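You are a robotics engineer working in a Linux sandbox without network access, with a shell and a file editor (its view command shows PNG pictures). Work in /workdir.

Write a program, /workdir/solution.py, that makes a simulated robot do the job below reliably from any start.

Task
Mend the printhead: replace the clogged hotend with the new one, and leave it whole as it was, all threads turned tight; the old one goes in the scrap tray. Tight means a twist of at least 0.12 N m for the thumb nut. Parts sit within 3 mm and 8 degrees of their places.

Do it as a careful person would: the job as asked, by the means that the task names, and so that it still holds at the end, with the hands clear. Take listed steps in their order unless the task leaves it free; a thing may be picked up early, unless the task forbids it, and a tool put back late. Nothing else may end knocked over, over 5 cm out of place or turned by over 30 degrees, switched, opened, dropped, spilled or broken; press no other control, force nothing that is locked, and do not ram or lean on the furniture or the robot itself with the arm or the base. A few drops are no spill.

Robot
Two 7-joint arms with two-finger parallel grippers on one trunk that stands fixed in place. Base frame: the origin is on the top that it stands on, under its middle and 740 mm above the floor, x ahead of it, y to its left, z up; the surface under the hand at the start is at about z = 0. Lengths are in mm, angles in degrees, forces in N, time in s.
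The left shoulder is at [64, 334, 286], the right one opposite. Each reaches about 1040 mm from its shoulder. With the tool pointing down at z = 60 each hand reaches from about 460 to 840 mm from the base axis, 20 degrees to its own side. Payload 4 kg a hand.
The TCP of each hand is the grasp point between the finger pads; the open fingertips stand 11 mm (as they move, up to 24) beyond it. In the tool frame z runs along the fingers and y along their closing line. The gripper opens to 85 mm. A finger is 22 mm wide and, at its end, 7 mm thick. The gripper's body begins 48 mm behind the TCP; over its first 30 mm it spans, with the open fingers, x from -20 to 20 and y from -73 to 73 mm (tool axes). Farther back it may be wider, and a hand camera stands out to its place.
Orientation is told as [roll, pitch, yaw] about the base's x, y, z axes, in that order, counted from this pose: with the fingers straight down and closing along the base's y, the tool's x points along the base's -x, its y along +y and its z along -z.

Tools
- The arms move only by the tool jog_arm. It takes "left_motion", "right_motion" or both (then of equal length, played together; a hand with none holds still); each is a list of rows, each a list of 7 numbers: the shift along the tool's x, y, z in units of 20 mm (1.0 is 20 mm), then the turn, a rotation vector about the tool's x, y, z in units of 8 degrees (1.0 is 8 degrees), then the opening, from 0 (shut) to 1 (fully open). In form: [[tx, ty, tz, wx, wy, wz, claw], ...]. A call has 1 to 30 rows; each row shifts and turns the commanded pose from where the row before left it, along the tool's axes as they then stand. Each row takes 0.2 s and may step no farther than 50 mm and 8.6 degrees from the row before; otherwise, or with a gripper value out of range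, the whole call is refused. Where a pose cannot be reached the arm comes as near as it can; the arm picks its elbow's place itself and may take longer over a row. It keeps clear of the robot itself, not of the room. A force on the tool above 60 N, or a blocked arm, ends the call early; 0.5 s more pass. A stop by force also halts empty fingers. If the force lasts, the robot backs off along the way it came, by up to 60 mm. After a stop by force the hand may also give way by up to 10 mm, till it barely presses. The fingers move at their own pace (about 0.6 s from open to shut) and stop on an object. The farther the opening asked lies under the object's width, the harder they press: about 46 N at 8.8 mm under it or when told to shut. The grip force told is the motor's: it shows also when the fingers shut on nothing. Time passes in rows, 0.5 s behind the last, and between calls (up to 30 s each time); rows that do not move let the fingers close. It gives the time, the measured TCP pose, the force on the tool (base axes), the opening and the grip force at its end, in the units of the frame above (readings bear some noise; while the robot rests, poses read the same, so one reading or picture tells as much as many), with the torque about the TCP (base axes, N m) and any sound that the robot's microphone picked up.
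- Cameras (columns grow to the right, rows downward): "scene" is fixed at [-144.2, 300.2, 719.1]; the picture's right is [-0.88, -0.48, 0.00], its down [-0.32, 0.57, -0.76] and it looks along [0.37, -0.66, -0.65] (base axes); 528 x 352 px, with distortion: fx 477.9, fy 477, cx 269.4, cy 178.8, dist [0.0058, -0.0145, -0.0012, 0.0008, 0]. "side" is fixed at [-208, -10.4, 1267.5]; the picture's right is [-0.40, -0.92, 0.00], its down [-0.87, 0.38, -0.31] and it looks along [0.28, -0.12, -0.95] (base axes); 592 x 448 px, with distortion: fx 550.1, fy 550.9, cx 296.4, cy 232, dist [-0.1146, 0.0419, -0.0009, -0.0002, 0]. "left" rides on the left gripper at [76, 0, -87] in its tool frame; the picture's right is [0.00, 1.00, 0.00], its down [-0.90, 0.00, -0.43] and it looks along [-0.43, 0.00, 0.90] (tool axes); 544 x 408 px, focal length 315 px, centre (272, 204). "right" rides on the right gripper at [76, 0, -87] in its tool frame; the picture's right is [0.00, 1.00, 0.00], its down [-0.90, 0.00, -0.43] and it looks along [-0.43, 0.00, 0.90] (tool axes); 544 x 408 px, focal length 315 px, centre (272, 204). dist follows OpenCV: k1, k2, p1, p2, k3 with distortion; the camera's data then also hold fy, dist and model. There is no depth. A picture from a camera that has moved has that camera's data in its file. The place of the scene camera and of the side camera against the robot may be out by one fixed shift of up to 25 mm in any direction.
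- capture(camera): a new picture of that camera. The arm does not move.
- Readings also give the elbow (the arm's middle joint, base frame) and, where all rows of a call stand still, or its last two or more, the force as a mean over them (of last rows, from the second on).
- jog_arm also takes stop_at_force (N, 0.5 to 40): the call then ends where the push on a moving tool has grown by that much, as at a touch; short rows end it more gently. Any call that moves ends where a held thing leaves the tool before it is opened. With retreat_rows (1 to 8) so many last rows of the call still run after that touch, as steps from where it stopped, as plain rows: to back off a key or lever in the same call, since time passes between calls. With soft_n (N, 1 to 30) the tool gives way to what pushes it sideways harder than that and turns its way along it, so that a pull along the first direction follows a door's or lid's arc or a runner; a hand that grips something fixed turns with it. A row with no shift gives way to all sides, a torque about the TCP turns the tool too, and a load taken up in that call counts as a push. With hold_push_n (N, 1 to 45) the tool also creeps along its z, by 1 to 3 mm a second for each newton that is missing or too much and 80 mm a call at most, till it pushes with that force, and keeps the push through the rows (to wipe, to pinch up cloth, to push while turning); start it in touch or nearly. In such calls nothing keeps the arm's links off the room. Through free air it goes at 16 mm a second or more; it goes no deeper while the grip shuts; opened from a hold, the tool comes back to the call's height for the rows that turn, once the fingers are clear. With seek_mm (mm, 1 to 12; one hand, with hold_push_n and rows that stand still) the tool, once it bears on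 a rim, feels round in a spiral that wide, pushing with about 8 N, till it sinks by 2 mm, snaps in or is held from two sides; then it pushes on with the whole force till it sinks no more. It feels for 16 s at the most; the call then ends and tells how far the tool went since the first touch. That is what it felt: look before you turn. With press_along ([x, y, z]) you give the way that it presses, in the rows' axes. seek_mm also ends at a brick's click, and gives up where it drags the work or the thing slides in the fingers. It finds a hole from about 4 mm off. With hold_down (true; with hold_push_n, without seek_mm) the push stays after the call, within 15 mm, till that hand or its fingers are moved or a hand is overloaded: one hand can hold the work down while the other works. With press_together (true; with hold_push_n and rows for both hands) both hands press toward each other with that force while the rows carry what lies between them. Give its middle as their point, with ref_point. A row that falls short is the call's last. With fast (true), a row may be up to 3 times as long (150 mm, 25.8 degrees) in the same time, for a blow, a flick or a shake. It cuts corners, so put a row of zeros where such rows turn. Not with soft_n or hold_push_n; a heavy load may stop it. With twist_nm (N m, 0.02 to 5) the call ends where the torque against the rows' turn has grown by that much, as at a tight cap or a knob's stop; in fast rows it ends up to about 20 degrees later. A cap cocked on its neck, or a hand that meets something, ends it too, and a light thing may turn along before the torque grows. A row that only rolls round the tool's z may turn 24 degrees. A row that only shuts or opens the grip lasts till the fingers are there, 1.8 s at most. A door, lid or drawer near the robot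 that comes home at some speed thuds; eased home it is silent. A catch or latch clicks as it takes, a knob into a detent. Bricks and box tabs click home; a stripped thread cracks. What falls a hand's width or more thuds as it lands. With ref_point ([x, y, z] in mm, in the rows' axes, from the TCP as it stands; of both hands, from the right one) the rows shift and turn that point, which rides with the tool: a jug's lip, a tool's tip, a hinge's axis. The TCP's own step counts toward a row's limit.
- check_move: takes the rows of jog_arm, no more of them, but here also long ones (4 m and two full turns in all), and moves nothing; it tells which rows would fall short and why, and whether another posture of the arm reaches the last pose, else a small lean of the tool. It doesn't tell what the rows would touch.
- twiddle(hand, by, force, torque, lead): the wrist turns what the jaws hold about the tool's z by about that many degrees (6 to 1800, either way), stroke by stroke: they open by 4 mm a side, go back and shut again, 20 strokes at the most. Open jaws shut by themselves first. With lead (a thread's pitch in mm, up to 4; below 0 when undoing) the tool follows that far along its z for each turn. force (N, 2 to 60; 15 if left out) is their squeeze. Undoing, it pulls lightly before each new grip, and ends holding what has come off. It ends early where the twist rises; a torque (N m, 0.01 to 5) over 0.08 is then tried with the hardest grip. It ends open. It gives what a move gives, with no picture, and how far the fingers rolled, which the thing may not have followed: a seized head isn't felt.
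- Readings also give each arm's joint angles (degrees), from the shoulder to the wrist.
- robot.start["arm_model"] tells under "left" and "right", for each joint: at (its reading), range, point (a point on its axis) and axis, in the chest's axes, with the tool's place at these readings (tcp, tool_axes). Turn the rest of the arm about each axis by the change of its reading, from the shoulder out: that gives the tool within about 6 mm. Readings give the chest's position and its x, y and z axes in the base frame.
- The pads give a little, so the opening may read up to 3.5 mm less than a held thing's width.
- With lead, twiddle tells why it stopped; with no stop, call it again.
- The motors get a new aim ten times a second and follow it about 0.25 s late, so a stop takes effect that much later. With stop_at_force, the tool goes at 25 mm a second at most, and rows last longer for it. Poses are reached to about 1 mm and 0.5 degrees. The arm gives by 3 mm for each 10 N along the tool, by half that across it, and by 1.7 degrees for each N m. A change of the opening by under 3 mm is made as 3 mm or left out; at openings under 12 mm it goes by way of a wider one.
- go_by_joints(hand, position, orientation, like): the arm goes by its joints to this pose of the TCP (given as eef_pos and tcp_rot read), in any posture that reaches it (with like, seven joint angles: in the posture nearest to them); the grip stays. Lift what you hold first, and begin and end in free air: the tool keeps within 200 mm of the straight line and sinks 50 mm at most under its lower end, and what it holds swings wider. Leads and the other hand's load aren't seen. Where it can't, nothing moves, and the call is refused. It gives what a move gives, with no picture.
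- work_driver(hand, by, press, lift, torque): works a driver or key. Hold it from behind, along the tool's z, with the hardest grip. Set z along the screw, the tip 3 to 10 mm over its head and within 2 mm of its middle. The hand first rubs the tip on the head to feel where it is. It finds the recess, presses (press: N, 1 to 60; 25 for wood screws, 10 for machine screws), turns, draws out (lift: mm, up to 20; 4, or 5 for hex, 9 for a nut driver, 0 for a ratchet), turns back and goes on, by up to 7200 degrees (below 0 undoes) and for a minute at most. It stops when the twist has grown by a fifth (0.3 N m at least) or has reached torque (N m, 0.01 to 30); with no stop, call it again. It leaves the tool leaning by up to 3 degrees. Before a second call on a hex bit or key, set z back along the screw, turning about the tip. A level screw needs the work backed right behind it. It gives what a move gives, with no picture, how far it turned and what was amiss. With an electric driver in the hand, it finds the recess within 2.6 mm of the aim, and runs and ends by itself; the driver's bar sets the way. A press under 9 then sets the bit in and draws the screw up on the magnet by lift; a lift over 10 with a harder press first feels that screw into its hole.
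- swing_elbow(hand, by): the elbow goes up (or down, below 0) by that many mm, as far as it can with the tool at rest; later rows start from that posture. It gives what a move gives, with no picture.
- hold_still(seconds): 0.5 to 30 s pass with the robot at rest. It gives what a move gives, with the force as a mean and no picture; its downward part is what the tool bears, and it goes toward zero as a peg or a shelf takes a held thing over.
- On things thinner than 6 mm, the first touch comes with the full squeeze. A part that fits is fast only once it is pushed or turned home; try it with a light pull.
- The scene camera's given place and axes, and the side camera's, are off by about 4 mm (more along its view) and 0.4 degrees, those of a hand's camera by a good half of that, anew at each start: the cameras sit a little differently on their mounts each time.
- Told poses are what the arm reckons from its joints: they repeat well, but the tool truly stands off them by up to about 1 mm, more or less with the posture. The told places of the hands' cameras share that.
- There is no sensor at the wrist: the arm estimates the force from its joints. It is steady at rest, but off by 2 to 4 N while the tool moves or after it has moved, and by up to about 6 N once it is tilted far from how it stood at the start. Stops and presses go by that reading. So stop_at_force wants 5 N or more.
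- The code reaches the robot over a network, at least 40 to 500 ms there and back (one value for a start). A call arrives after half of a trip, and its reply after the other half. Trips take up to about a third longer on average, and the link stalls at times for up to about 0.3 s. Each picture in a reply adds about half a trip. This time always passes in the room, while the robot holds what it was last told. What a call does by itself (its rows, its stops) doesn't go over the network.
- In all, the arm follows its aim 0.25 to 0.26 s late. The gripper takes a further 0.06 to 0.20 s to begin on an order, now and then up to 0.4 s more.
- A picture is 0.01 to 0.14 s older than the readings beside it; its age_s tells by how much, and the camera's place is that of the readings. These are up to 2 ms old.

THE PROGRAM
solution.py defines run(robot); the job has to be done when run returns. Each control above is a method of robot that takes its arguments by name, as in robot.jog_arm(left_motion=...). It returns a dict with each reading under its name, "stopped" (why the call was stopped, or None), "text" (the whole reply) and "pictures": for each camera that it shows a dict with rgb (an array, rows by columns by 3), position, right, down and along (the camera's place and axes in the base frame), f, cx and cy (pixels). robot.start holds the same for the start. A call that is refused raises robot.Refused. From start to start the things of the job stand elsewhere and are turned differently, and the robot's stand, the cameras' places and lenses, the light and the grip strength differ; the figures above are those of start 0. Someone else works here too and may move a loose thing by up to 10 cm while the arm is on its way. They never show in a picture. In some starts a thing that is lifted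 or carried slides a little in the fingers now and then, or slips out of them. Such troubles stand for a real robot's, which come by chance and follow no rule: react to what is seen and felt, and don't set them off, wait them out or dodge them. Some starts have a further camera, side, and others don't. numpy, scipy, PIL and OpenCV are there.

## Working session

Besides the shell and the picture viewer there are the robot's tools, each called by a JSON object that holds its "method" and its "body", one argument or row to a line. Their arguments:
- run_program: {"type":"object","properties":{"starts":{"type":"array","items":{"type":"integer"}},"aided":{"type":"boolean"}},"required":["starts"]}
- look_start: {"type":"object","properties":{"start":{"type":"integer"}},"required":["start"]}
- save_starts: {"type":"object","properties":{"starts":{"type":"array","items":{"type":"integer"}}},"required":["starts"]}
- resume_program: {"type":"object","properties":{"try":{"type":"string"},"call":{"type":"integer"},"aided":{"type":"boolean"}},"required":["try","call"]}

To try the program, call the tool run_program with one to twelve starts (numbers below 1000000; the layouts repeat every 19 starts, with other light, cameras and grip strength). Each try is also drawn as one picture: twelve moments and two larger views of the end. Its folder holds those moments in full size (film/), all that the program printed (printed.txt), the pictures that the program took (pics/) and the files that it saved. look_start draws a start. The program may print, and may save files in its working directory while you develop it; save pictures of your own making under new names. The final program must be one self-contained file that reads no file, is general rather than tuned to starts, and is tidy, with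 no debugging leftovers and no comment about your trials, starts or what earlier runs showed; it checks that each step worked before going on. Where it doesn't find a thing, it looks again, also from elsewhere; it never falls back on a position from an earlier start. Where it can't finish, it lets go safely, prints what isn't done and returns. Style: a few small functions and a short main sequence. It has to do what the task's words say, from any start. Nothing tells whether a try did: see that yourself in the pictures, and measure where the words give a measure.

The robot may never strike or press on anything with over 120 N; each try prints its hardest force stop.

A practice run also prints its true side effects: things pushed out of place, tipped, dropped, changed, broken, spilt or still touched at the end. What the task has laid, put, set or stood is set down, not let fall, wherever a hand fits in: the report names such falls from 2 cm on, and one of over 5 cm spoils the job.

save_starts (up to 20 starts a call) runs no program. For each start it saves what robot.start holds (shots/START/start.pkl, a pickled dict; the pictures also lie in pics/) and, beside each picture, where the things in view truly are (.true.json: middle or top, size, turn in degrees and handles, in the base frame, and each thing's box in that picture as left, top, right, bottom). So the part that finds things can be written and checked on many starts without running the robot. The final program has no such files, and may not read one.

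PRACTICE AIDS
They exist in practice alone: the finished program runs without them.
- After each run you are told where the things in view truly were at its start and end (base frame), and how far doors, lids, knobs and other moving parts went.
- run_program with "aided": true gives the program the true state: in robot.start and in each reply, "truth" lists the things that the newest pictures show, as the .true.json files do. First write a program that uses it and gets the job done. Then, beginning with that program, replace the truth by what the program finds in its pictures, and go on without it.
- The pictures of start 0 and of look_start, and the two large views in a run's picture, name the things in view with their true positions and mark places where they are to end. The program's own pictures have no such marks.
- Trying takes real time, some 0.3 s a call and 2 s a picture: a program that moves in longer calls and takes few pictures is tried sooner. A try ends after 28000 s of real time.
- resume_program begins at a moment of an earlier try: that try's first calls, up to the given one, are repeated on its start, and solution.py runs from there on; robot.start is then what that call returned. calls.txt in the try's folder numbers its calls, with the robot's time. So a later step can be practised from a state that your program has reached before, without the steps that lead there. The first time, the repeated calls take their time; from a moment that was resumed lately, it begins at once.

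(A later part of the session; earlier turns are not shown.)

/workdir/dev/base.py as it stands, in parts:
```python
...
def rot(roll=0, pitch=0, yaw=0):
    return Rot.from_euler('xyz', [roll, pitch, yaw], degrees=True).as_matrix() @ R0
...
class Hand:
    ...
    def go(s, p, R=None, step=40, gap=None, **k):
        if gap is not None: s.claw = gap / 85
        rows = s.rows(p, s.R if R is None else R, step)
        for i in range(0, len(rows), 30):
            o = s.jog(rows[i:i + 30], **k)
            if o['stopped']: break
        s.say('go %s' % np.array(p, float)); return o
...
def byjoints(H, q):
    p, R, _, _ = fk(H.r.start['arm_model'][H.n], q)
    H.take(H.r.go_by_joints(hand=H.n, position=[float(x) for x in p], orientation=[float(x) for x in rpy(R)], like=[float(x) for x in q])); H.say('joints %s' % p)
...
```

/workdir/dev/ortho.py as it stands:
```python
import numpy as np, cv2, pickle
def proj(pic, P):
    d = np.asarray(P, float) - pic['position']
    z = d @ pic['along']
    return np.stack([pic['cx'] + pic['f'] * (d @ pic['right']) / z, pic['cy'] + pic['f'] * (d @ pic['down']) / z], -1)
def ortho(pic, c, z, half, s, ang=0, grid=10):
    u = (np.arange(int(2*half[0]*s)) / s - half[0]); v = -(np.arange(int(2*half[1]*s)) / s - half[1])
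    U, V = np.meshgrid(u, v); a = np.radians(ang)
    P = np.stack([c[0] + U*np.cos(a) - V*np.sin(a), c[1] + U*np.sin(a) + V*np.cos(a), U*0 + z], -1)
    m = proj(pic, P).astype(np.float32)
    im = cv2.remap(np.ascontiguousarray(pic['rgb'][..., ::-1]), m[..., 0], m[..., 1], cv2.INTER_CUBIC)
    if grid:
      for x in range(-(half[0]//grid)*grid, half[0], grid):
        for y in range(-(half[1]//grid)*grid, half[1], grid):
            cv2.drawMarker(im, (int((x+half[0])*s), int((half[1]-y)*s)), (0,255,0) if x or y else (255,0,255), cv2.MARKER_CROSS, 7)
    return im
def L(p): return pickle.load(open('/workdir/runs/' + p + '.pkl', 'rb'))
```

View /workdir/v/a.png

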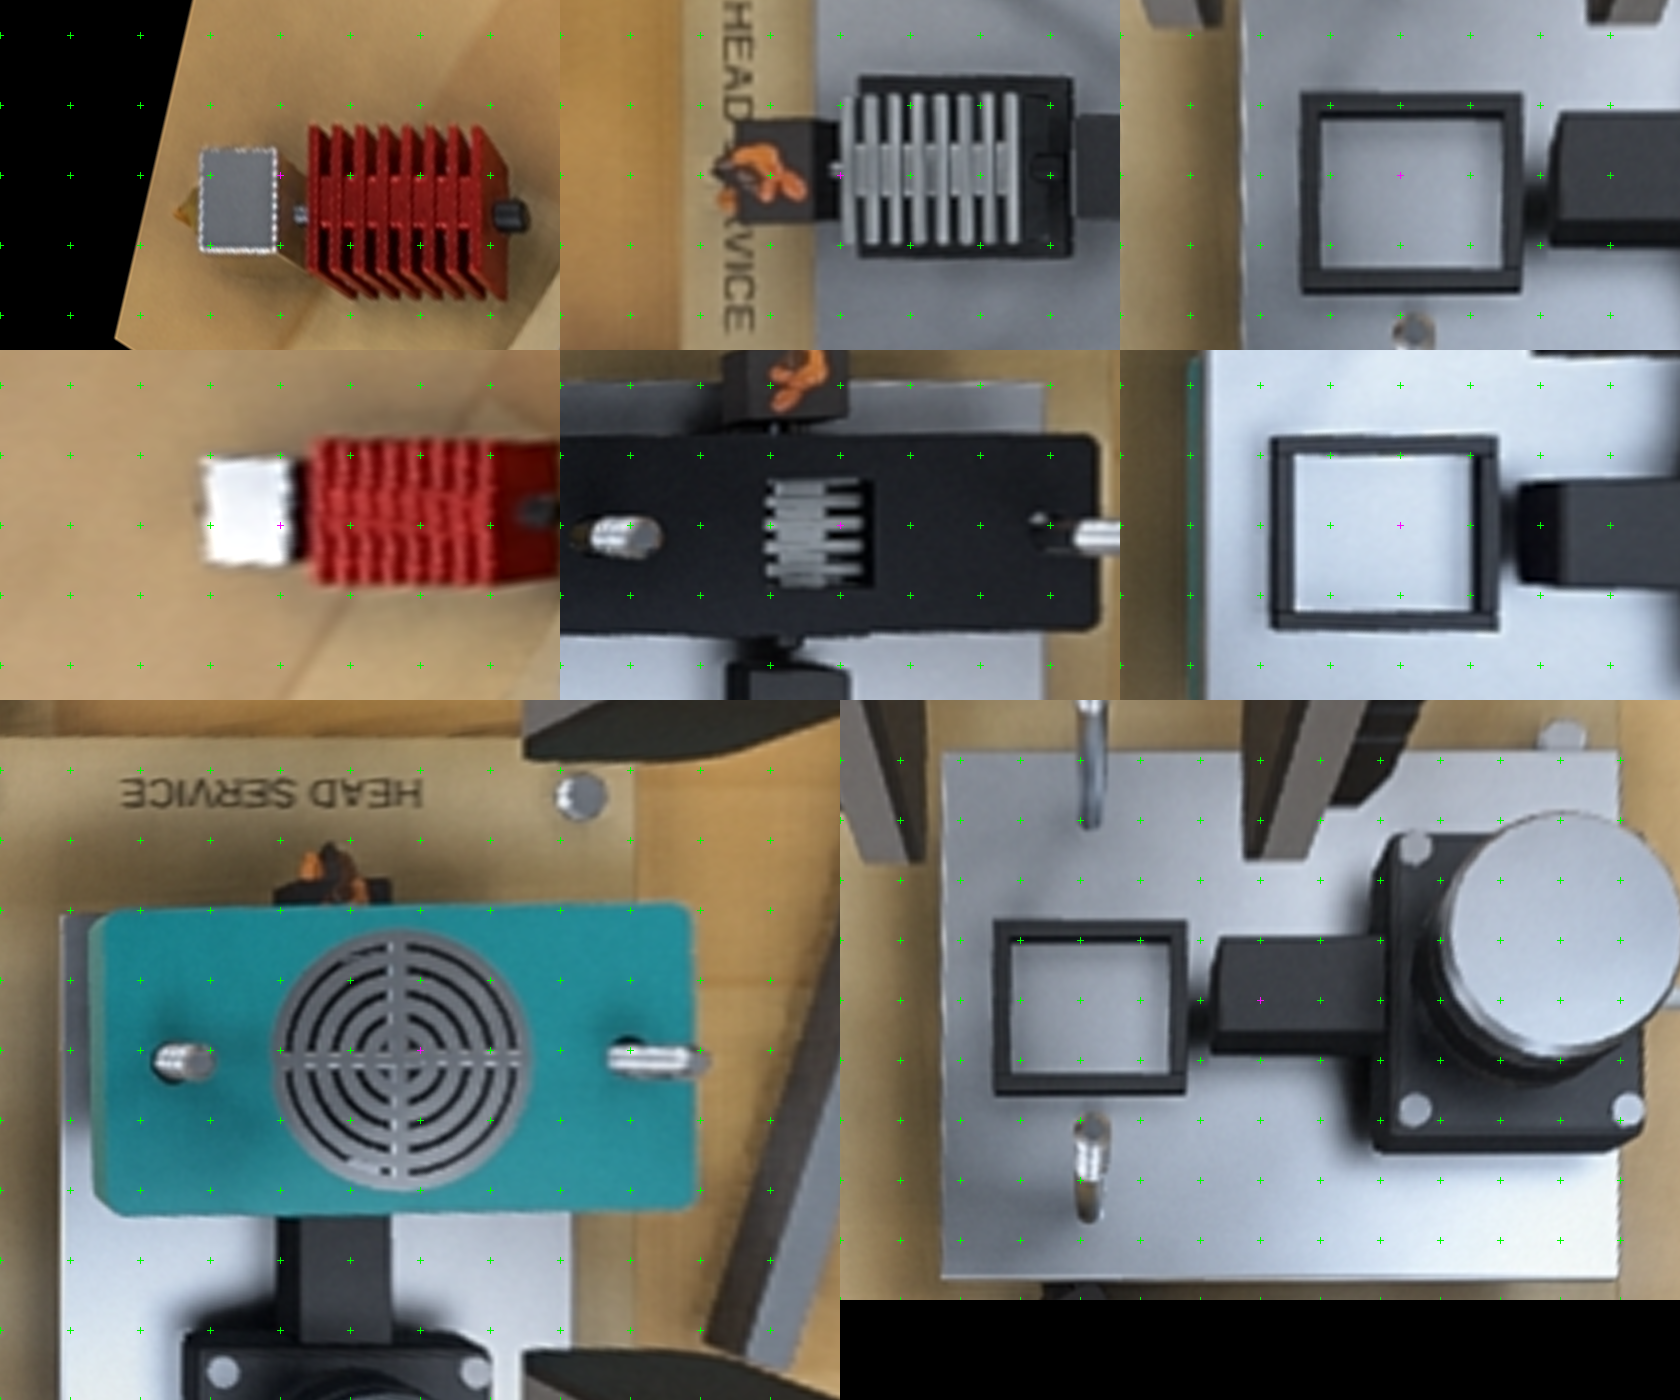

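```bash
cd /workdir; python3 - <<'EOF'
exec(open('/workdir/dev/ortho.py').read())
def cr(pic,x0,x1,y0,y1,s,g):
    im=cv2.resize(np.ascontiguousarray(pic['rgb'][y0:y1,x0:x1,::-1]),None,fx=s,fy=s,interpolation=cv2.INTER_CUBIC)
    im=(255*(im/255.)**.6).astype(np.uint8)
    tip={85:11.1,46:21.7,0:24}[g]; gap=pic['gap']
    for sg in (-1,1):
      for x in (-11,11):
        for y in (gap/2,gap/2+6.5):
          for z in (tip,tip-37.5):
            u=proj(pic,pic['tcp']+pic['R']@[x,sg*y,z]); cv2.circle(im,(int((u[0]-x0+.5)*s),int((u[1]-y0+.5)*s)),2,(0,0,255),-1)
    return im
a=cr(L('003_start0/gap85'),50,490,220,370,3.5,85); b=cr(L('003_start0/gap46'),50,490,210,360,3.5,46)
cv2.imwrite('/workdir/v/a.png',np.vstack([a,b]))
EOF
```

```text
(no output)
```

View /workdir/v/a.png

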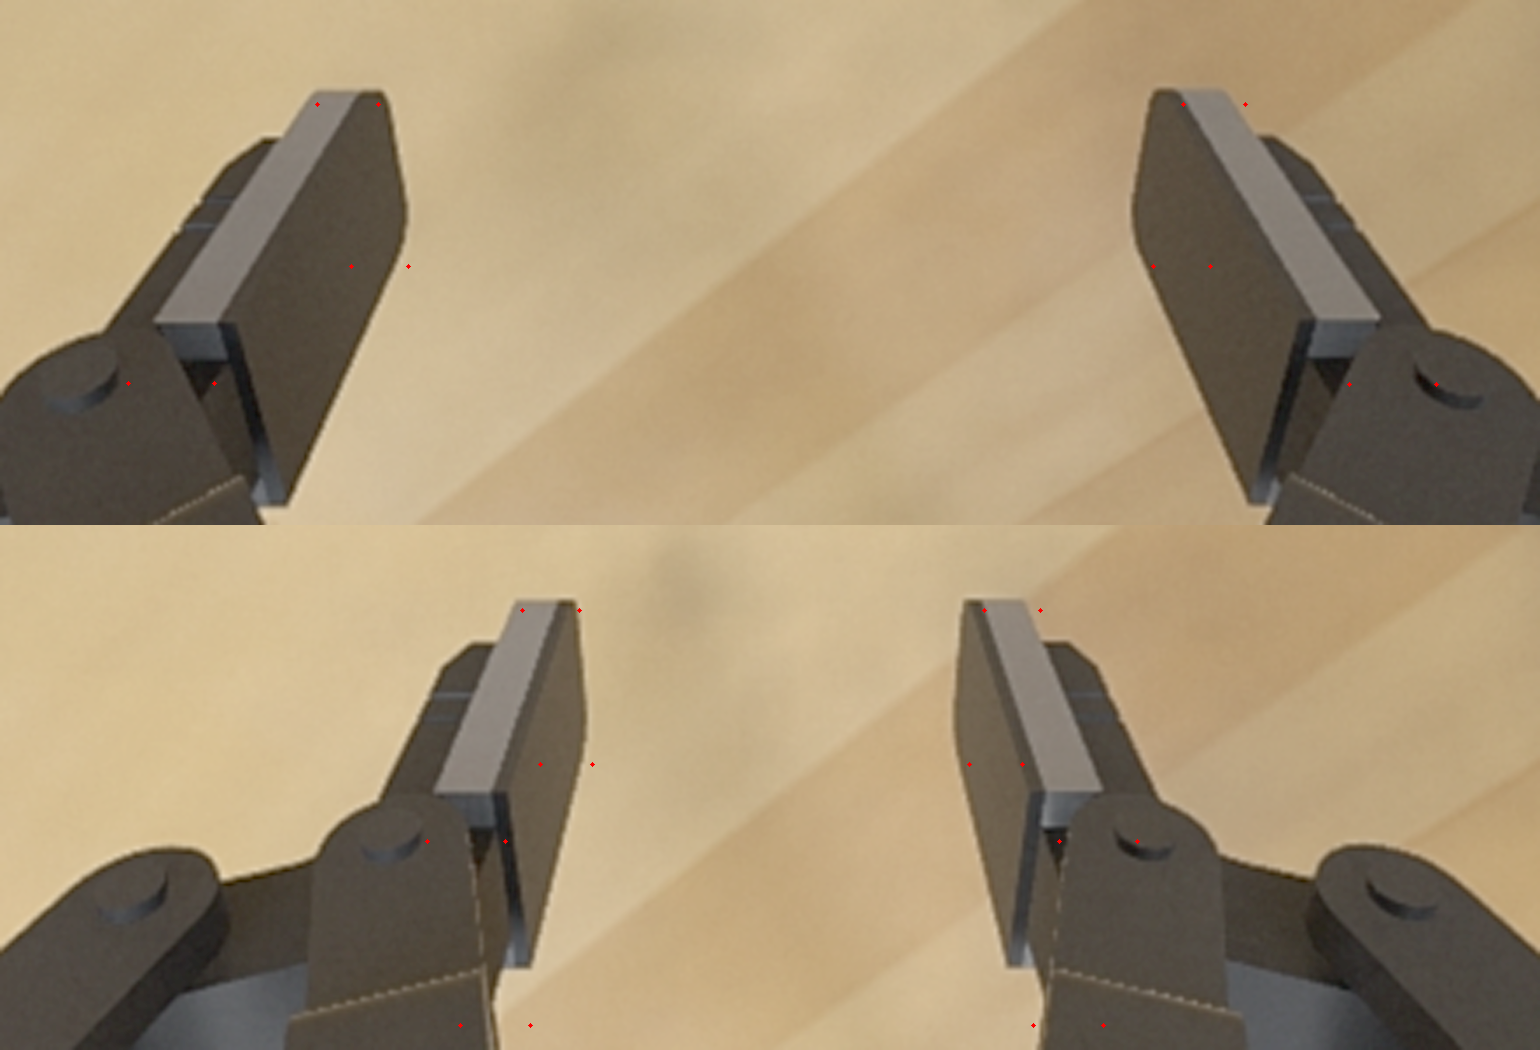

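```bash
cd /workdir/runs/004_start0; python3 -c "
import cv2,numpy as np
im=[cv2.imread(x+'.png') for x in ['nutdown66','nutdown134','d5']]
a=np.hstack(im)
im=[cv2.resize(cv2.imread(x+'.png')[y:y+136,x0:x0+181],(544,408),interpolation=cv2.INTER_CUBIC) for x,y,x0 in [('nutdown134',110,180),('up66',170,180),('../007_start0/a',170,180)]]
cv2.imwrite('/workdir/v/a.png',np.vstack([a,np.hstack(im)]))
"
```

```text
(no output)
```

View /workdir/v/a.png

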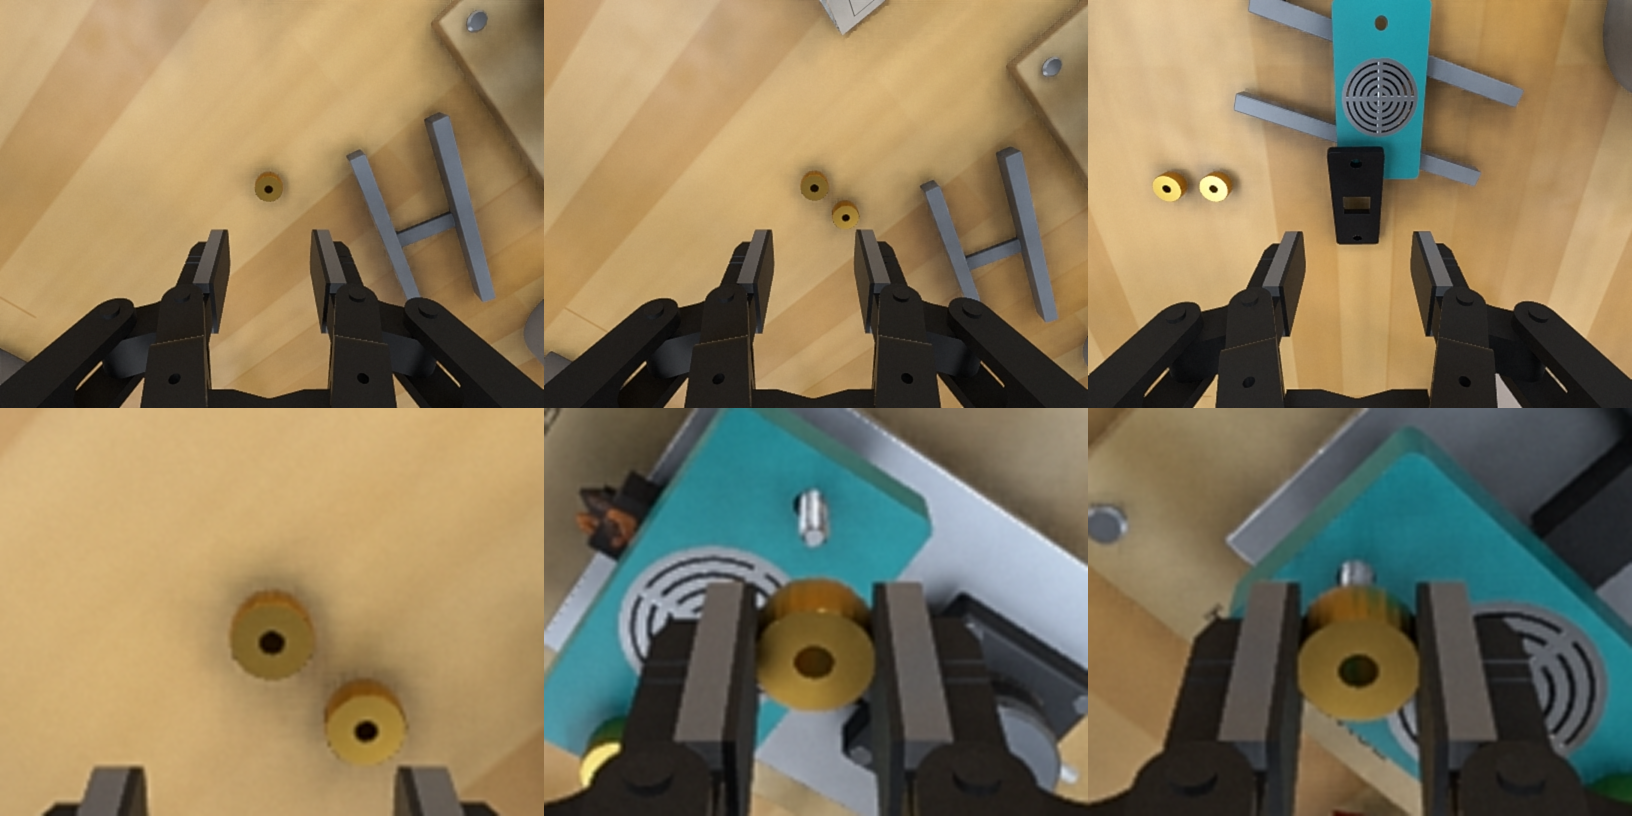

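```bash
cd /workdir; cat > dev/e8.py <<'EOF'
def run(robot):
    L = Hand(robot, 'left'); Rt = Hand(robot, 'right')
    L.say = Rt.say = lambda t: None
    def look(H, name):
        o = robot.capture(camera=H.n); pic = o['pictures'][H.n]
        pickle.dump(dict(pic, tcp=H.p, R=H.R, gap=H.gap, truth=o['truth']), open(name + '.pkl', 'wb')); return o
    c = np.array([t['centre'] for t in robot.start['truth'] if t['name'] == 'fan cover'][0]); c[2] = 0
    L.go([L.p[0], L.p[1], 380]); Rt.go([Rt.p[0], Rt.p[1], 380])
    if c[1] < -200:
        Rt.go([260,-560,350], rot(0,0,130)); look(Rt, 'r1')
        Rt.go([60,-620,330], rot(0,0,90)); look(Rt, 'r2')
    byjoints(Rt, [0,-25,90,110,30,70,-90])
    L.go([270,-120,370], rot(0,0,0)); look(L, 's1')
    L.go([270,-100,330], rot(0,0,90)); look(L, 's2')
    L.go([270,-100,330], rot(0,0,180)); look(L, 's3')
    L.go([140,-130,330], rot(0,0,180)); o = look(L, 's4')
    L.go(c + [40,0,200], rot(0,0,180)); L.go(c + [25,0,150]); look(L, 'h1')
    L.go(c + [10,40,150], rot(0,0,90)); look(L, 'h2')
    L.go([170,-130,170], rot(0,0,200)); look(L, 'h3')
    print([(t['name'], t.get('centre')) for t in o['truth']])
EOF
cat dev/base.py dev/e8.py > solution.py
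```

```text
(no output)
```

{"method": "run_program", "body": {
  "starts": [20,21,22,23,26,28,30,31,33,34,36,37],
  "aided": true
}}

```text
start 20: the program ran to its end; ended at 26 s after 18 calls; force stops 0; side effects: none; picture: runs/010_start20/film.png
truly, at the start (base frame, mm): new hotend middle [80.0, -166.0, 7.0], turned -160.0 degrees; fan cover middle [120.0, -50.0, 61.0], turned -90.0 degrees; thumb nut middle [120.0, -16.0, 72.0], turned -90.0 degrees; thumb nut middle [120.0, -84.0, 72.0], turned -90.0 degrees; clogged hotend middle [108.0, -50.0, 43.0], turned -90.0 degrees; scrap top [186.0, -219.0, 4.0], turned -96.0 degrees; leaflet middle [364.0, -152.0, 133.0], turned -93.0 degrees
truly, at the end (base frame, mm): new hotend middle [80.0, -166.0, 7.0], turned -160.0 degrees; hotend clamp middle [120.0, -50.0, 52.0], turned -90.0 degrees; fan cover middle [120.0, -50.0, 61.0], turned -90.0 degrees; thumb nut middle [120.0, -16.0, 72.0], turned -90.0 degrees; thumb nut middle [120.0, -84.0, 72.0], turned -90.0 degrees; clogged hotend middle [108.0, -50.0, 43.0], turned -90.0 degrees; scrap top [186.0, -219.0, 4.0], turned -96.0 degrees; scrap tray middle [186.0, -219.0, 11.0], turned -96.0 degrees; leaflet middle [364.0, -152.0, 133.0], turned -93.0 degrees; parts rest middle [13.0, 131.0, 6.0], turned -85.0 degrees
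[('new hotend', [80.0, -166.0, 7.0]), ('hotend clamp', [120.0, -50.0, 52.0]), ('fan cover', [120.0, -50.0, 61.0]), ('thumb nut', [120.0, -16.0, 72.0]), ('thumb nut', [120.0, -84.0, 72.0]), ('clogged hotend', [108.0, -50.0, 43.0]), ('scrap', None), ('leaflet', [364.0, -152.0, 133.0]), ('scrap tray', [186.0, -219.0, 11.0]), ('parts rest', [13.0, 131.0, 6.0])]

start 21: the program ran to its end; ended at 32 s after 18 calls; force stops 0; side effects: none; picture: runs/010_start21/film.png
truly, at the start (base frame, mm): new hotend middle [133.0, -262.0, 7.0], turned -17.0 degrees; fan cover middle [170.0, -100.0, 61.0], turned -90.0 degrees; thumb nut middle [170.0, -66.0, 72.0], turned -90.0 degrees; thumb nut middle [170.0, -134.0, 72.0], turned -90.0 degrees; clogged hotend middle [158.0, -100.0, 43.0], turned -90.0 degrees; scrap top [243.0, -329.0, 4.0], turned -98.0 degrees; leaflet middle [453.0, -106.0, 133.0], turned -98.0 degrees
truly, at the end (base frame, mm): new hotend middle [133.0, -262.0, 7.0], turned -17.0 degrees; hotend clamp middle [170.0, -100.0, 52.0], turned -90.0 degrees; fan cover middle [170.0, -100.0, 61.0], turned -90.0 degrees; thumb nut middle [170.0, -66.0, 72.0], turned -90.0 degrees; thumb nut middle [170.0, -134.0, 72.0], turned -90.0 degrees; clogged hotend middle [158.0, -100.0, 43.0], turned -90.0 degrees; scrap top [243.0, -329.0, 4.0], turned -98.0 degrees; scrap tray middle [243.0, -329.0, 11.0], turned -98.0 degrees; leaflet middle [453.0, -106.0, 133.0], turned -98.0 degrees; parts rest middle [210.0, 115.0, 6.0], turned -125.0 degrees
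[('new hotend', [133.0, -262.0, 7.0]), ('hotend clamp', [170.0, -100.0, 52.0]), ('fan cover', [170.0, -100.0, 61.0]), ('thumb nut', [170.0, -66.0, 72.0]), ('thumb nut', [170.0, -134.0, 72.0]), ('clogged hotend', [158.0, -100.0, 43.0]), ('scrap', None), ('leaflet', [453.0, -106.0, 133.0]), ('scrap tray', [243.0, -329.0, 11.0]), ('parts rest', [210.0, 115.0, 6.0])]

start 22: the program ran to its end; ended at 24 s after 18 calls; force stops 0; side effects: none; picture: runs/010_start22/film.png
truly, at the start (base frame, mm): new hotend middle [39.0, -120.0, 7.0], turned 112.0 degrees; fan cover middle [170.0, -100.0, 61.0], turned -90.0 degrees; thumb nut middle [170.0, -66.0, 72.0], turned -90.0 degrees; thumb nut middle [170.0, -134.0, 72.0], turned -90.0 degrees; clogged hotend middle [158.0, -100.0, 43.0], turned -90.0 degrees; scrap top [178.0, -251.0, 4.0], turned -174.0 degrees; leaflet middle [397.0, -92.0, 133.0], turned -92.0 degrees; tape measure middle [520.0, 200.0, 33.0], turned 82.0 degrees
truly, at the end (base frame, mm): new hotend middle [39.0, -120.0, 7.0], turned 112.0 degrees; hotend clamp middle [170.0, -100.0, 52.0], turned -90.0 degrees; fan cover middle [170.0, -100.0, 61.0], turned -90.0 degrees; thumb nut middle [170.0, -66.0, 72.0], turned -90.0 degrees; thumb nut middle [170.0, -134.0, 72.0], turned -90.0 degrees; clogged hotend middle [158.0, -100.0, 43.0], turned -90.0 degrees; scrap top [178.0, -251.0, 4.0], turned -174.0 degrees; scrap tray middle [178.0, -251.0, 11.0], turned -174.0 degrees; parts rest middle [160.0, 29.0, 6.0], turned -74.0 degrees; leaflet middle [397.0, -92.0, 133.0], turned -92.0 degrees
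[('new hotend', [39.0, -120.0, 7.0]), ('hotend clamp', [170.0, -100.0, 52.0]), ('fan cover', [170.0, -100.0, 61.0]), ('thumb nut', [170.0, -66.0, 72.0]), ('thumb nut', [170.0, -134.0, 72.0]), ('clogged hotend', [158.0, -100.0, 43.0]), ('scrap', None), ('scrap tray', [178.0, -251.0, 11.0]), ('leaflet', [397.0, -92.0, 133.0]), ('parts rest', [160.0, 29.0, 6.0])]

start 23: the program ran to its end; ended at 43 s after 22 calls; force stops 0; side effects: none; picture: runs/010_start23/film.png
truly, at the start (base frame, mm): new hotend middle [241.0, -589.0, 7.0], turned -69.0 degrees; fan cover middle [170.0, -300.0, 61.0], turned -90.0 degrees; thumb nut middle [170.0, -266.0, 72.0], turned -90.0 degrees; thumb nut middle [170.0, -334.0, 72.0], turned -90.0 degrees; clogged hotend middle [158.0, -300.0, 43.0], turned -90.0 degrees; scrap top [298.0, -430.0, 4.0], turned 4.0 degrees; leaflet middle [503.0, -329.0, 133.0], turned -89.0 degrees; tape measure middle [520.0, 0.0, 33.0], turned 82.0 degrees; scrap tray middle [298.0, -430.0, 11.0], turned 4.0 degrees
truly, at the end (base frame, mm): new hotend middle [241.0, -589.0, 7.0], turned -69.0 degrees; hotend clamp middle [170.0, -300.0, 52.0], turned -90.0 degrees; fan cover middle [170.0, -300.0, 61.0], turned -90.0 degrees; thumb nut middle [170.0, -266.0, 72.0], turned -90.0 degrees; thumb nut middle [170.0, -334.0, 72.0], turned -90.0 degrees; clogged hotend middle [158.0, -300.0, 43.0], turned -90.0 degrees; scrap top [298.0, -430.0, 4.0], turned 4.0 degrees; parts rest middle [213.0, -153.0, 6.0], turned -106.0 degrees; scrap tray middle [298.0, -430.0, 11.0], turned 4.0 degrees; black plug middle [170.0, 211.0, 6.0], turned -90.0 degrees; leaflet middle [503.0, -329.0, 133.0], turned -89.0 degrees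; tape measure middle [520.0, 0.0, 33.0], turned 82.0 degrees; black lead middle [49.0, 235.0, 3.0]; black plug middle [170.0, 259.0, 6.0], turned -90.0 degrees
[('new hotend', [241.0, -589.0, 7.0]), ('hotend clamp', [170.0, -300.0, 52.0]), ('fan cover', [170.0, -300.0, 61.0]), ('thumb nut', [170.0, -266.0, 72.0]), ('thumb nut', [170.0, -334.0, 72.0]), ('clogged hotend', [158.0, -300.0, 43.0]), ('scrap', None), ('parts rest', [213.0, -153.0, 6.0])]

start 26: the program ran to its end; ended at 38 s after 22 calls; force stops 0; side effects: none; picture: runs/010_start26/film.png
truly, at the start (base frame, mm): new hotend middle [66.0, -590.0, 7.0], turned 110.0 degrees; hotend clamp middle [170.0, -300.0, 52.0], turned -90.0 degrees; fan cover middle [170.0, -300.0, 61.0], turned -90.0 degrees; thumb nut middle [170.0, -266.0, 72.0], turned -90.0 degrees; thumb nut middle [170.0, -334.0, 72.0], turned -90.0 degrees; clogged hotend middle [158.0, -300.0, 43.0], turned -90.0 degrees; scrap top [220.0, -494.0, 4.0], turned 82.0 degrees; leaflet middle [465.0, -355.0, 133.0], turned -75.0 degrees; tape measure middle [520.0, 0.0, 33.0], turned 82.0 degrees; scrap tray middle [220.0, -494.0, 11.0], turned 82.0 degrees
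truly, at the end (base frame, mm): new hotend middle [66.0, -590.0, 7.0], turned 110.0 degrees; hotend clamp middle [170.0, -300.0, 52.0], turned -90.0 degrees; fan cover middle [170.0, -300.0, 61.0], turned -90.0 degrees; thumb nut middle [170.0, -266.0, 72.0], turned -90.0 degrees; thumb nut middle [170.0, -334.0, 72.0], turned -90.0 degrees; clogged hotend middle [158.0, -300.0, 43.0], turned -90.0 degrees; scrap top [220.0, -494.0, 4.0], turned 82.0 degrees; parts rest middle [189.0, -175.0, 6.0], turned -74.0 degrees; leaflet middle [465.0, -355.0, 133.0], turned -75.0 degrees; black plug middle [170.0, 211.0, 6.0], turned -90.0 degrees; tape measure middle [520.0, 0.0, 33.0], turned 82.0 degrees; scrap tray middle [220.0, -494.0, 11.0], turned 82.0 degrees; black lead middle [49.0, 235.0, 3.0]; black plug middle [170.0, 259.0, 6.0], turned -90.0 degrees
[('new hotend', [66.0, -590.0, 7.0]), ('hotend clamp', [170.0, -300.0, 52.0]), ('fan cover', [170.0, -300.0, 61.0]), ('thumb nut', [170.0, -266.0, 72.0]), ('thumb nut', [170.0, -334.0, 72.0]), ('clogged hotend', [158.0, -300.0, 43.0]), ('scrap', None), ('parts rest', [189.0, -175.0, 6.0]), ('scrap tray', [220.0, -494.0, 11.0])]

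start 28: the program ran to its end; ended at 24 s after 18 calls; force stops 0; side effects: none; picture: runs/010_start28/film.png
truly, at the start (base frame, mm): new hotend middle [14.0, -178.0, 7.0], turned 10.0 degrees; fan cover middle [170.0, -50.0, 61.0], turned -90.0 degrees; thumb nut middle [170.0, -16.0, 72.0], turned -90.0 degrees; thumb nut middle [170.0, -84.0, 72.0], turned -90.0 degrees; clogged hotend middle [158.0, -50.0, 43.0], turned -90.0 degrees; scrap top [189.0, -259.0, 4.0], turned -63.0 degrees; leaflet middle [499.0, -33.0, 133.0], turned -96.0 degrees; tape measure middle [520.0, 250.0, 33.0], turned 82.0 degrees; parts rest middle [223.0, 56.0, 6.0], turned -91.0 degrees
truly, at the end (base frame, mm): new hotend middle [14.0, -178.0, 7.0], turned 10.0 degrees; hotend clamp middle [170.0, -50.0, 52.0], turned -90.0 degrees; fan cover middle [170.0, -50.0, 61.0], turned -90.0 degrees; thumb nut middle [170.0, -16.0, 72.0], turned -90.0 degrees; thumb nut middle [170.0, -84.0, 72.0], turned -90.0 degrees; clogged hotend middle [158.0, -50.0, 43.0], turned -90.0 degrees; scrap top [189.0, -259.0, 4.0], turned -63.0 degrees; scrap tray middle [189.0, -259.0, 11.0], turned -63.0 degrees; parts rest middle [223.0, 56.0, 6.0], turned -91.0 degrees; leaflet middle [499.0, -33.0, 133.0], turned -96.0 degrees
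[('new hotend', [14.0, -178.0, 7.0]), ('hotend clamp', [170.0, -50.0, 52.0]), ('fan cover', [170.0, -50.0, 61.0]), ('thumb nut', [170.0, -16.0, 72.0]), ('thumb nut', [170.0, -84.0, 72.0]), ('clogged hotend', [158.0, -50.0, 43.0]), ('scrap', None), ('scrap tray', [189.0, -259.0, 11.0]), ('parts rest', [223.0, 56.0, 6.0]), ('leaflet', [499.0, -33.0, 133.0])]

start 30: the program ran to its end; ended at 32 s after 18 calls; force stops 0; side effects: none; picture: runs/010_start30/film.png
truly, at the start (base frame, mm): new hotend middle [21.0, -169.0, 7.0], turned -67.0 degrees; fan cover middle [120.0, -50.0, 61.0], turned -90.0 degrees; thumb nut middle [120.0, -16.0, 72.0], turned -90.0 degrees; thumb nut middle [120.0, -84.0, 72.0], turned -90.0 degrees; clogged hotend middle [108.0, -50.0, 43.0], turned -90.0 degrees; scrap top [212.0, -247.0, 4.0], turned -92.0 degrees; leaflet middle [414.0, -75.0, 133.0], turned -79.0 degrees; scrap tray middle [212.0, -247.0, 11.0], turned -92.0 degrees; tape measure middle [470.0, 250.0, 33.0], turned 82.0 degrees
truly, at the end (base frame, mm): new hotend middle [21.0, -169.0, 7.0], turned -67.0 degrees; hotend clamp middle [120.0, -50.0, 52.0], turned -90.0 degrees; fan cover middle [120.0, -50.0, 61.0], turned -90.0 degrees; thumb nut middle [120.0, -16.0, 72.0], turned -90.0 degrees; thumb nut middle [120.0, -84.0, 72.0], turned -90.0 degrees; clogged hotend middle [108.0, -50.0, 43.0], turned -90.0 degrees; scrap top [212.0, -247.0, 4.0], turned -92.0 degrees; scrap tray middle [212.0, -247.0, 11.0], turned -92.0 degrees; leaflet middle [414.0, -75.0, 133.0], turned -79.0 degrees; parts rest middle [0.0, 105.0, 6.0], turned -96.0 degrees
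[('new hotend', [21.0, -169.0, 7.0]), ('hotend clamp', [120.0, -50.0, 52.0]), ('fan cover', [120.0, -50.0, 61.0]), ('thumb nut', [120.0, -16.0, 72.0]), ('thumb nut', [120.0, -84.0, 72.0]), ('clogged hotend', [108.0, -50.0, 43.0]), ('scrap', None), ('scrap tray', [212.0, -247.0, 11.0]), ('leaflet', [414.0, -75.0, 133.0]), ('parts rest', [0.0, 105.0, 6.0])]

start 31: the program ran to its end; ended at 35 s after 22 calls; force stops 0; side effects: none; picture: runs/010_start31/film.png
truly, at the start (base frame, mm): new hotend middle [141.0, -564.0, 7.0], turned 17.0 degrees; fan cover middle [170.0, -300.0, 61.0], turned -90.0 degrees; thumb nut middle [170.0, -266.0, 72.0], turned -90.0 degrees; thumb nut middle [170.0, -334.0, 72.0], turned -90.0 degrees; clogged hotend middle [158.0, -300.0, 43.0], turned -90.0 degrees; scrap top [266.0, -465.0, 4.0], turned -47.0 degrees; tape measure middle [520.0, 0.0, 33.0], turned 82.0 degrees; leaflet middle [485.0, -326.0, 133.0], turned -88.0 degrees; scrap tray middle [266.0, -465.0, 11.0], turned -47.0 degrees
truly, at the end (base frame, mm): new hotend middle [141.0, -564.0, 7.0], turned 17.0 degrees; hotend clamp middle [170.0, -300.0, 52.0], turned -90.0 degrees; fan cover middle [170.0, -300.0, 61.0], turned -90.0 degrees; thumb nut middle [170.0, -266.0, 72.0], turned -90.0 degrees; thumb nut middle [170.0, -334.0, 72.0], turned -90.0 degrees; clogged hotend middle [158.0, -300.0, 43.0], turned -90.0 degrees; scrap top [266.0, -465.0, 4.0], turned -47.0 degrees; parts rest middle [183.0, -183.0, 6.0], turned -80.0 degrees; leaflet middle [485.0, -326.0, 133.0], turned -88.0 degrees; black plug middle [170.0, 211.0, 6.0], turned -90.0 degrees; scrap tray middle [266.0, -465.0, 11.0], turned -47.0 degrees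; tape measure middle [520.0, 0.0, 33.0], turned 82.0 degrees; black lead middle [49.0, 235.0, 3.0]
[('new hotend', [141.0, -564.0, 7.0]), ('hotend clamp', [170.0, -300.0, 52.0]), ('fan cover', [170.0, -300.0, 61.0]), ('thumb nut', [170.0, -266.0, 72.0]), ('thumb nut', [170.0, -334.0, 72.0]), ('clogged hotend', [158.0, -300.0, 43.0]), ('scrap', None), ('parts rest', [183.0, -183.0, 6.0])]

start 33: the program ran to its end; ended at 36 s after 22 calls; force stops 0; side effects: none; picture: runs/010_start33/film.png
truly, at the start (base frame, mm): new hotend middle [31.0, -541.0, 7.0], turned -134.0 degrees; fan cover middle [170.0, -300.0, 61.0], turned -90.0 degrees; thumb nut middle [170.0, -266.0, 72.0], turned -90.0 degrees; thumb nut middle [170.0, -334.0, 72.0], turned -90.0 degrees; clogged hotend middle [158.0, -300.0, 43.0], turned -90.0 degrees; scrap top [298.0, -440.0, 4.0], turned 113.0 degrees; tape measure middle [520.0, 0.0, 33.0], turned 82.0 degrees; leaflet middle [482.0, -350.0, 133.0], turned -89.0 degrees; scrap tray middle [298.0, -440.0, 11.0], turned 113.0 degrees; parts rest middle [259.0, -156.0, 6.0], turned -76.0 degrees
truly, at the end (base frame, mm): new hotend middle [31.0, -541.0, 7.0], turned -134.0 degrees; hotend clamp middle [170.0, -300.0, 52.0], turned -90.0 degrees; fan cover middle [170.0, -300.0, 61.0], turned -90.0 degrees; thumb nut middle [170.0, -266.0, 72.0], turned -90.0 degrees; thumb nut middle [170.0, -334.0, 72.0], turned -90.0 degrees; clogged hotend middle [158.0, -300.0, 43.0], turned -90.0 degrees; scrap top [298.0, -440.0, 4.0], turned 113.0 degrees; parts rest middle [259.0, -156.0, 6.0], turned -76.0 degrees; scrap tray middle [298.0, -440.0, 11.0], turned 113.0 degrees; black plug middle [170.0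, 211.0, 6.0], turned -90.0 degrees; leaflet middle [482.0, -350.0, 133.0], turned -89.0 degrees; tape measure middle [520.0, 0.0, 33.0], turned 82.0 degrees; black lead middle [49.0, 235.0, 3.0]; black plug middle [170.0, 259.0, 6.0], turned -90.0 degrees
[('new hotend', [31.0, -541.0, 7.0]), ('hotend clamp', [170.0, -300.0, 52.0]), ('fan cover', [170.0, -300.0, 61.0]), ('thumb nut', [170.0, -266.0, 72.0]), ('thumb nut', [170.0, -334.0, 72.0]), ('clogged hotend', [158.0, -300.0, 43.0]), ('scrap', None), ('parts rest', [259.0, -156.0, 6.0])]

start 34: the program ran to its end; ended at 31 s after 18 calls; force stops 0; side effects: none; picture: runs/010_start34/film.png
truly, at the start (base frame, mm): new hotend middle [-2.0, -231.0, 7.0], turned 163.0 degrees; fan cover middle [120.0, -50.0, 61.0], turned -90.0 degrees; thumb nut middle [120.0, -16.0, 72.0], turned -90.0 degrees; thumb nut middle [120.0, -84.0, 72.0], turned -90.0 degrees; clogged hotend middle [108.0, -50.0, 43.0], turned -90.0 degrees; scrap top [176.0, -289.0, 4.0], turned -79.0 degrees; leaflet middle [373.0, -25.0, 133.0], turned -98.0 degrees; tape measure middle [470.0, 250.0, 33.0], turned 82.0 degrees; scrap tray middle [176.0, -289.0, 11.0], turned -79.0 degrees
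truly, at the end (base frame, mm): new hotend middle [-2.0, -231.0, 7.0], turned 163.0 degrees; hotend clamp middle [120.0, -50.0, 52.0], turned -90.0 degrees; fan cover middle [120.0, -50.0, 61.0], turned -90.0 degrees; thumb nut middle [120.0, -16.0, 72.0], turned -90.0 degrees; thumb nut middle [120.0, -84.0, 72.0], turned -90.0 degrees; clogged hotend middle [108.0, -50.0, 43.0], turned -90.0 degrees; scrap top [176.0, -289.0, 4.0], turned -79.0 degrees; scrap tray middle [176.0, -289.0, 11.0], turned -79.0 degrees; leaflet middle [373.0, -25.0, 133.0], turned -98.0 degrees; parts rest middle [122.0, 154.0, 6.0], turned -54.0 degrees
[('new hotend', [-2.0, -231.0, 7.0]), ('hotend clamp', [120.0, -50.0, 52.0]), ('fan cover', [120.0, -50.0, 61.0]), ('thumb nut', [120.0, -16.0, 72.0]), ('thumb nut', [120.0, -84.0, 72.0]), ('clogged hotend', [108.0, -50.0, 43.0]), ('scrap', None), ('leaflet', [373.0, -25.0, 133.0]), ('scrap tray', [176.0, -289.0, 11.0]), ('parts rest', [122.0, 154.0, 6.0])]

start 36: the program ran to its end; ended at 33 s after 22 calls; force stops 0; side effects: none; picture: runs/010_start36/film.png
truly, at the start (base frame, mm): new hotend middle [3.0, -434.0, 7.0], turned 171.0 degrees; fan cover middle [170.0, -300.0, 61.0], turned -90.0 degrees; thumb nut middle [170.0, -266.0, 72.0], turned -90.0 degrees; thumb nut middle [170.0, -334.0, 72.0], turned -90.0 degrees; clogged hotend middle [158.0, -300.0, 43.0], turned -90.0 degrees; scrap top [216.0, -538.0, 4.0], turned -105.0 degrees; leaflet middle [436.0, -354.0, 133.0], turned -90.0 degrees; tape measure middle [520.0, 0.0, 33.0], turned 82.0 degrees; scrap tray middle [216.0, -538.0, 11.0], turned -105.0 degrees
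truly, at the end (base frame, mm): new hotend middle [3.0, -434.0, 7.0], turned 171.0 degrees; hotend clamp middle [170.0, -300.0, 52.0], turned -90.0 degrees; fan cover middle [170.0, -300.0, 61.0], turned -90.0 degrees; thumb nut middle [170.0, -266.0, 72.0], turned -90.0 degrees; thumb nut middle [170.0, -334.0, 72.0], turned -90.0 degrees; clogged hotend middle [158.0, -300.0, 43.0], turned -90.0 degrees; scrap top [216.0, -538.0, 4.0], turned -105.0 degrees; parts rest middle [125.0, -189.0, 6.0], turned -83.0 degrees; leaflet middle [436.0, -354.0, 133.0], turned -90.0 degrees; tape measure middle [520.0, 0.0, 33.0], turned 82.0 degrees; scrap tray middle [216.0, -538.0, 11.0], turned -105.0 degrees; black plug middle [170.0, 259.0, 6.0], turned -90.0 degrees
[('new hotend', [3.0, -434.0, 7.0]), ('hotend clamp', [170.0, -300.0, 52.0]), ('fan cover', [170.0, -300.0, 61.0]), ('thumb nut', [170.0, -266.0, 72.0]), ('thumb nut', [170.0, -334.0, 72.0]), ('clogged hotend', [158.0, -300.0, 43.0]), ('scrap', None), ('parts rest', [125.0, -189.0, 6.0]), ('scrap tray', [216.0, -538.0, 11.0]), ('leaflet', [436.0, -354.0, 133.0])]

start 37: the program ran to its end; ended at 28 s after 18 calls; force stops 0; side effects: none; picture: runs/010_start37/film.png
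truly, at the start (base frame, mm): new hotend middle [155.0, -289.0, 7.0], turned -166.0 degrees; fan cover middle [170.0, -100.0, 61.0], turned -90.0 degrees; thumb nut middle [170.0, -66.0, 72.0], turned -90.0 degrees; thumb nut middle [170.0, -134.0, 72.0], turned -90.0 degrees; clogged hotend middle [158.0, -100.0, 43.0], turned -90.0 degrees; scrap top [260.0, -281.0, 4.0], turned -73.0 degrees; leaflet middle [481.0, -163.0, 133.0], turned -92.0 degrees; parts rest middle [259.0, 80.0, 6.0], turned -125.0 degrees; scrap tray middle [260.0, -281.0, 11.0], turned -73.0 degrees
truly, at the end (base frame, mm): new hotend middle [155.0, -289.0, 7.0], turned -166.0 degrees; hotend clamp middle [170.0, -100.0, 52.0], turned -90.0 degrees; fan cover middle [170.0, -100.0, 61.0], turned -90.0 degrees; thumb nut middle [170.0, -66.0, 72.0], turned -90.0 degrees; thumb nut middle [170.0, -134.0, 72.0], turned -90.0 degrees; clogged hotend middle [158.0, -100.0, 43.0], turned -90.0 degrees; scrap top [260.0, -281.0, 4.0], turned -73.0 degrees; scrap tray middle [260.0, -281.0, 11.0], turned -73.0 degrees; parts rest middle [259.0, 80.0, 6.0], turned -125.0 degrees; leaflet middle [481.0, -163.0, 133.0], turned -92.0 degrees
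[('new hotend', [155.0, -289.0, 7.0]), ('hotend clamp', [170.0, -100.0, 52.0]), ('fan cover', [170.0, -100.0, 61.0]), ('thumb nut', [170.0, -66.0, 72.0]), ('thumb nut', [170.0, -134.0, 72.0]), ('clogged hotend', [158.0, -100.0, 43.0]), ('scrap', None), ('scrap tray', [260.0, -281.0, 11.0]), ('parts rest', [259.0, 80.0, 6.0]), ('leaflet', [481.0, -163.0, 133.0])]
```

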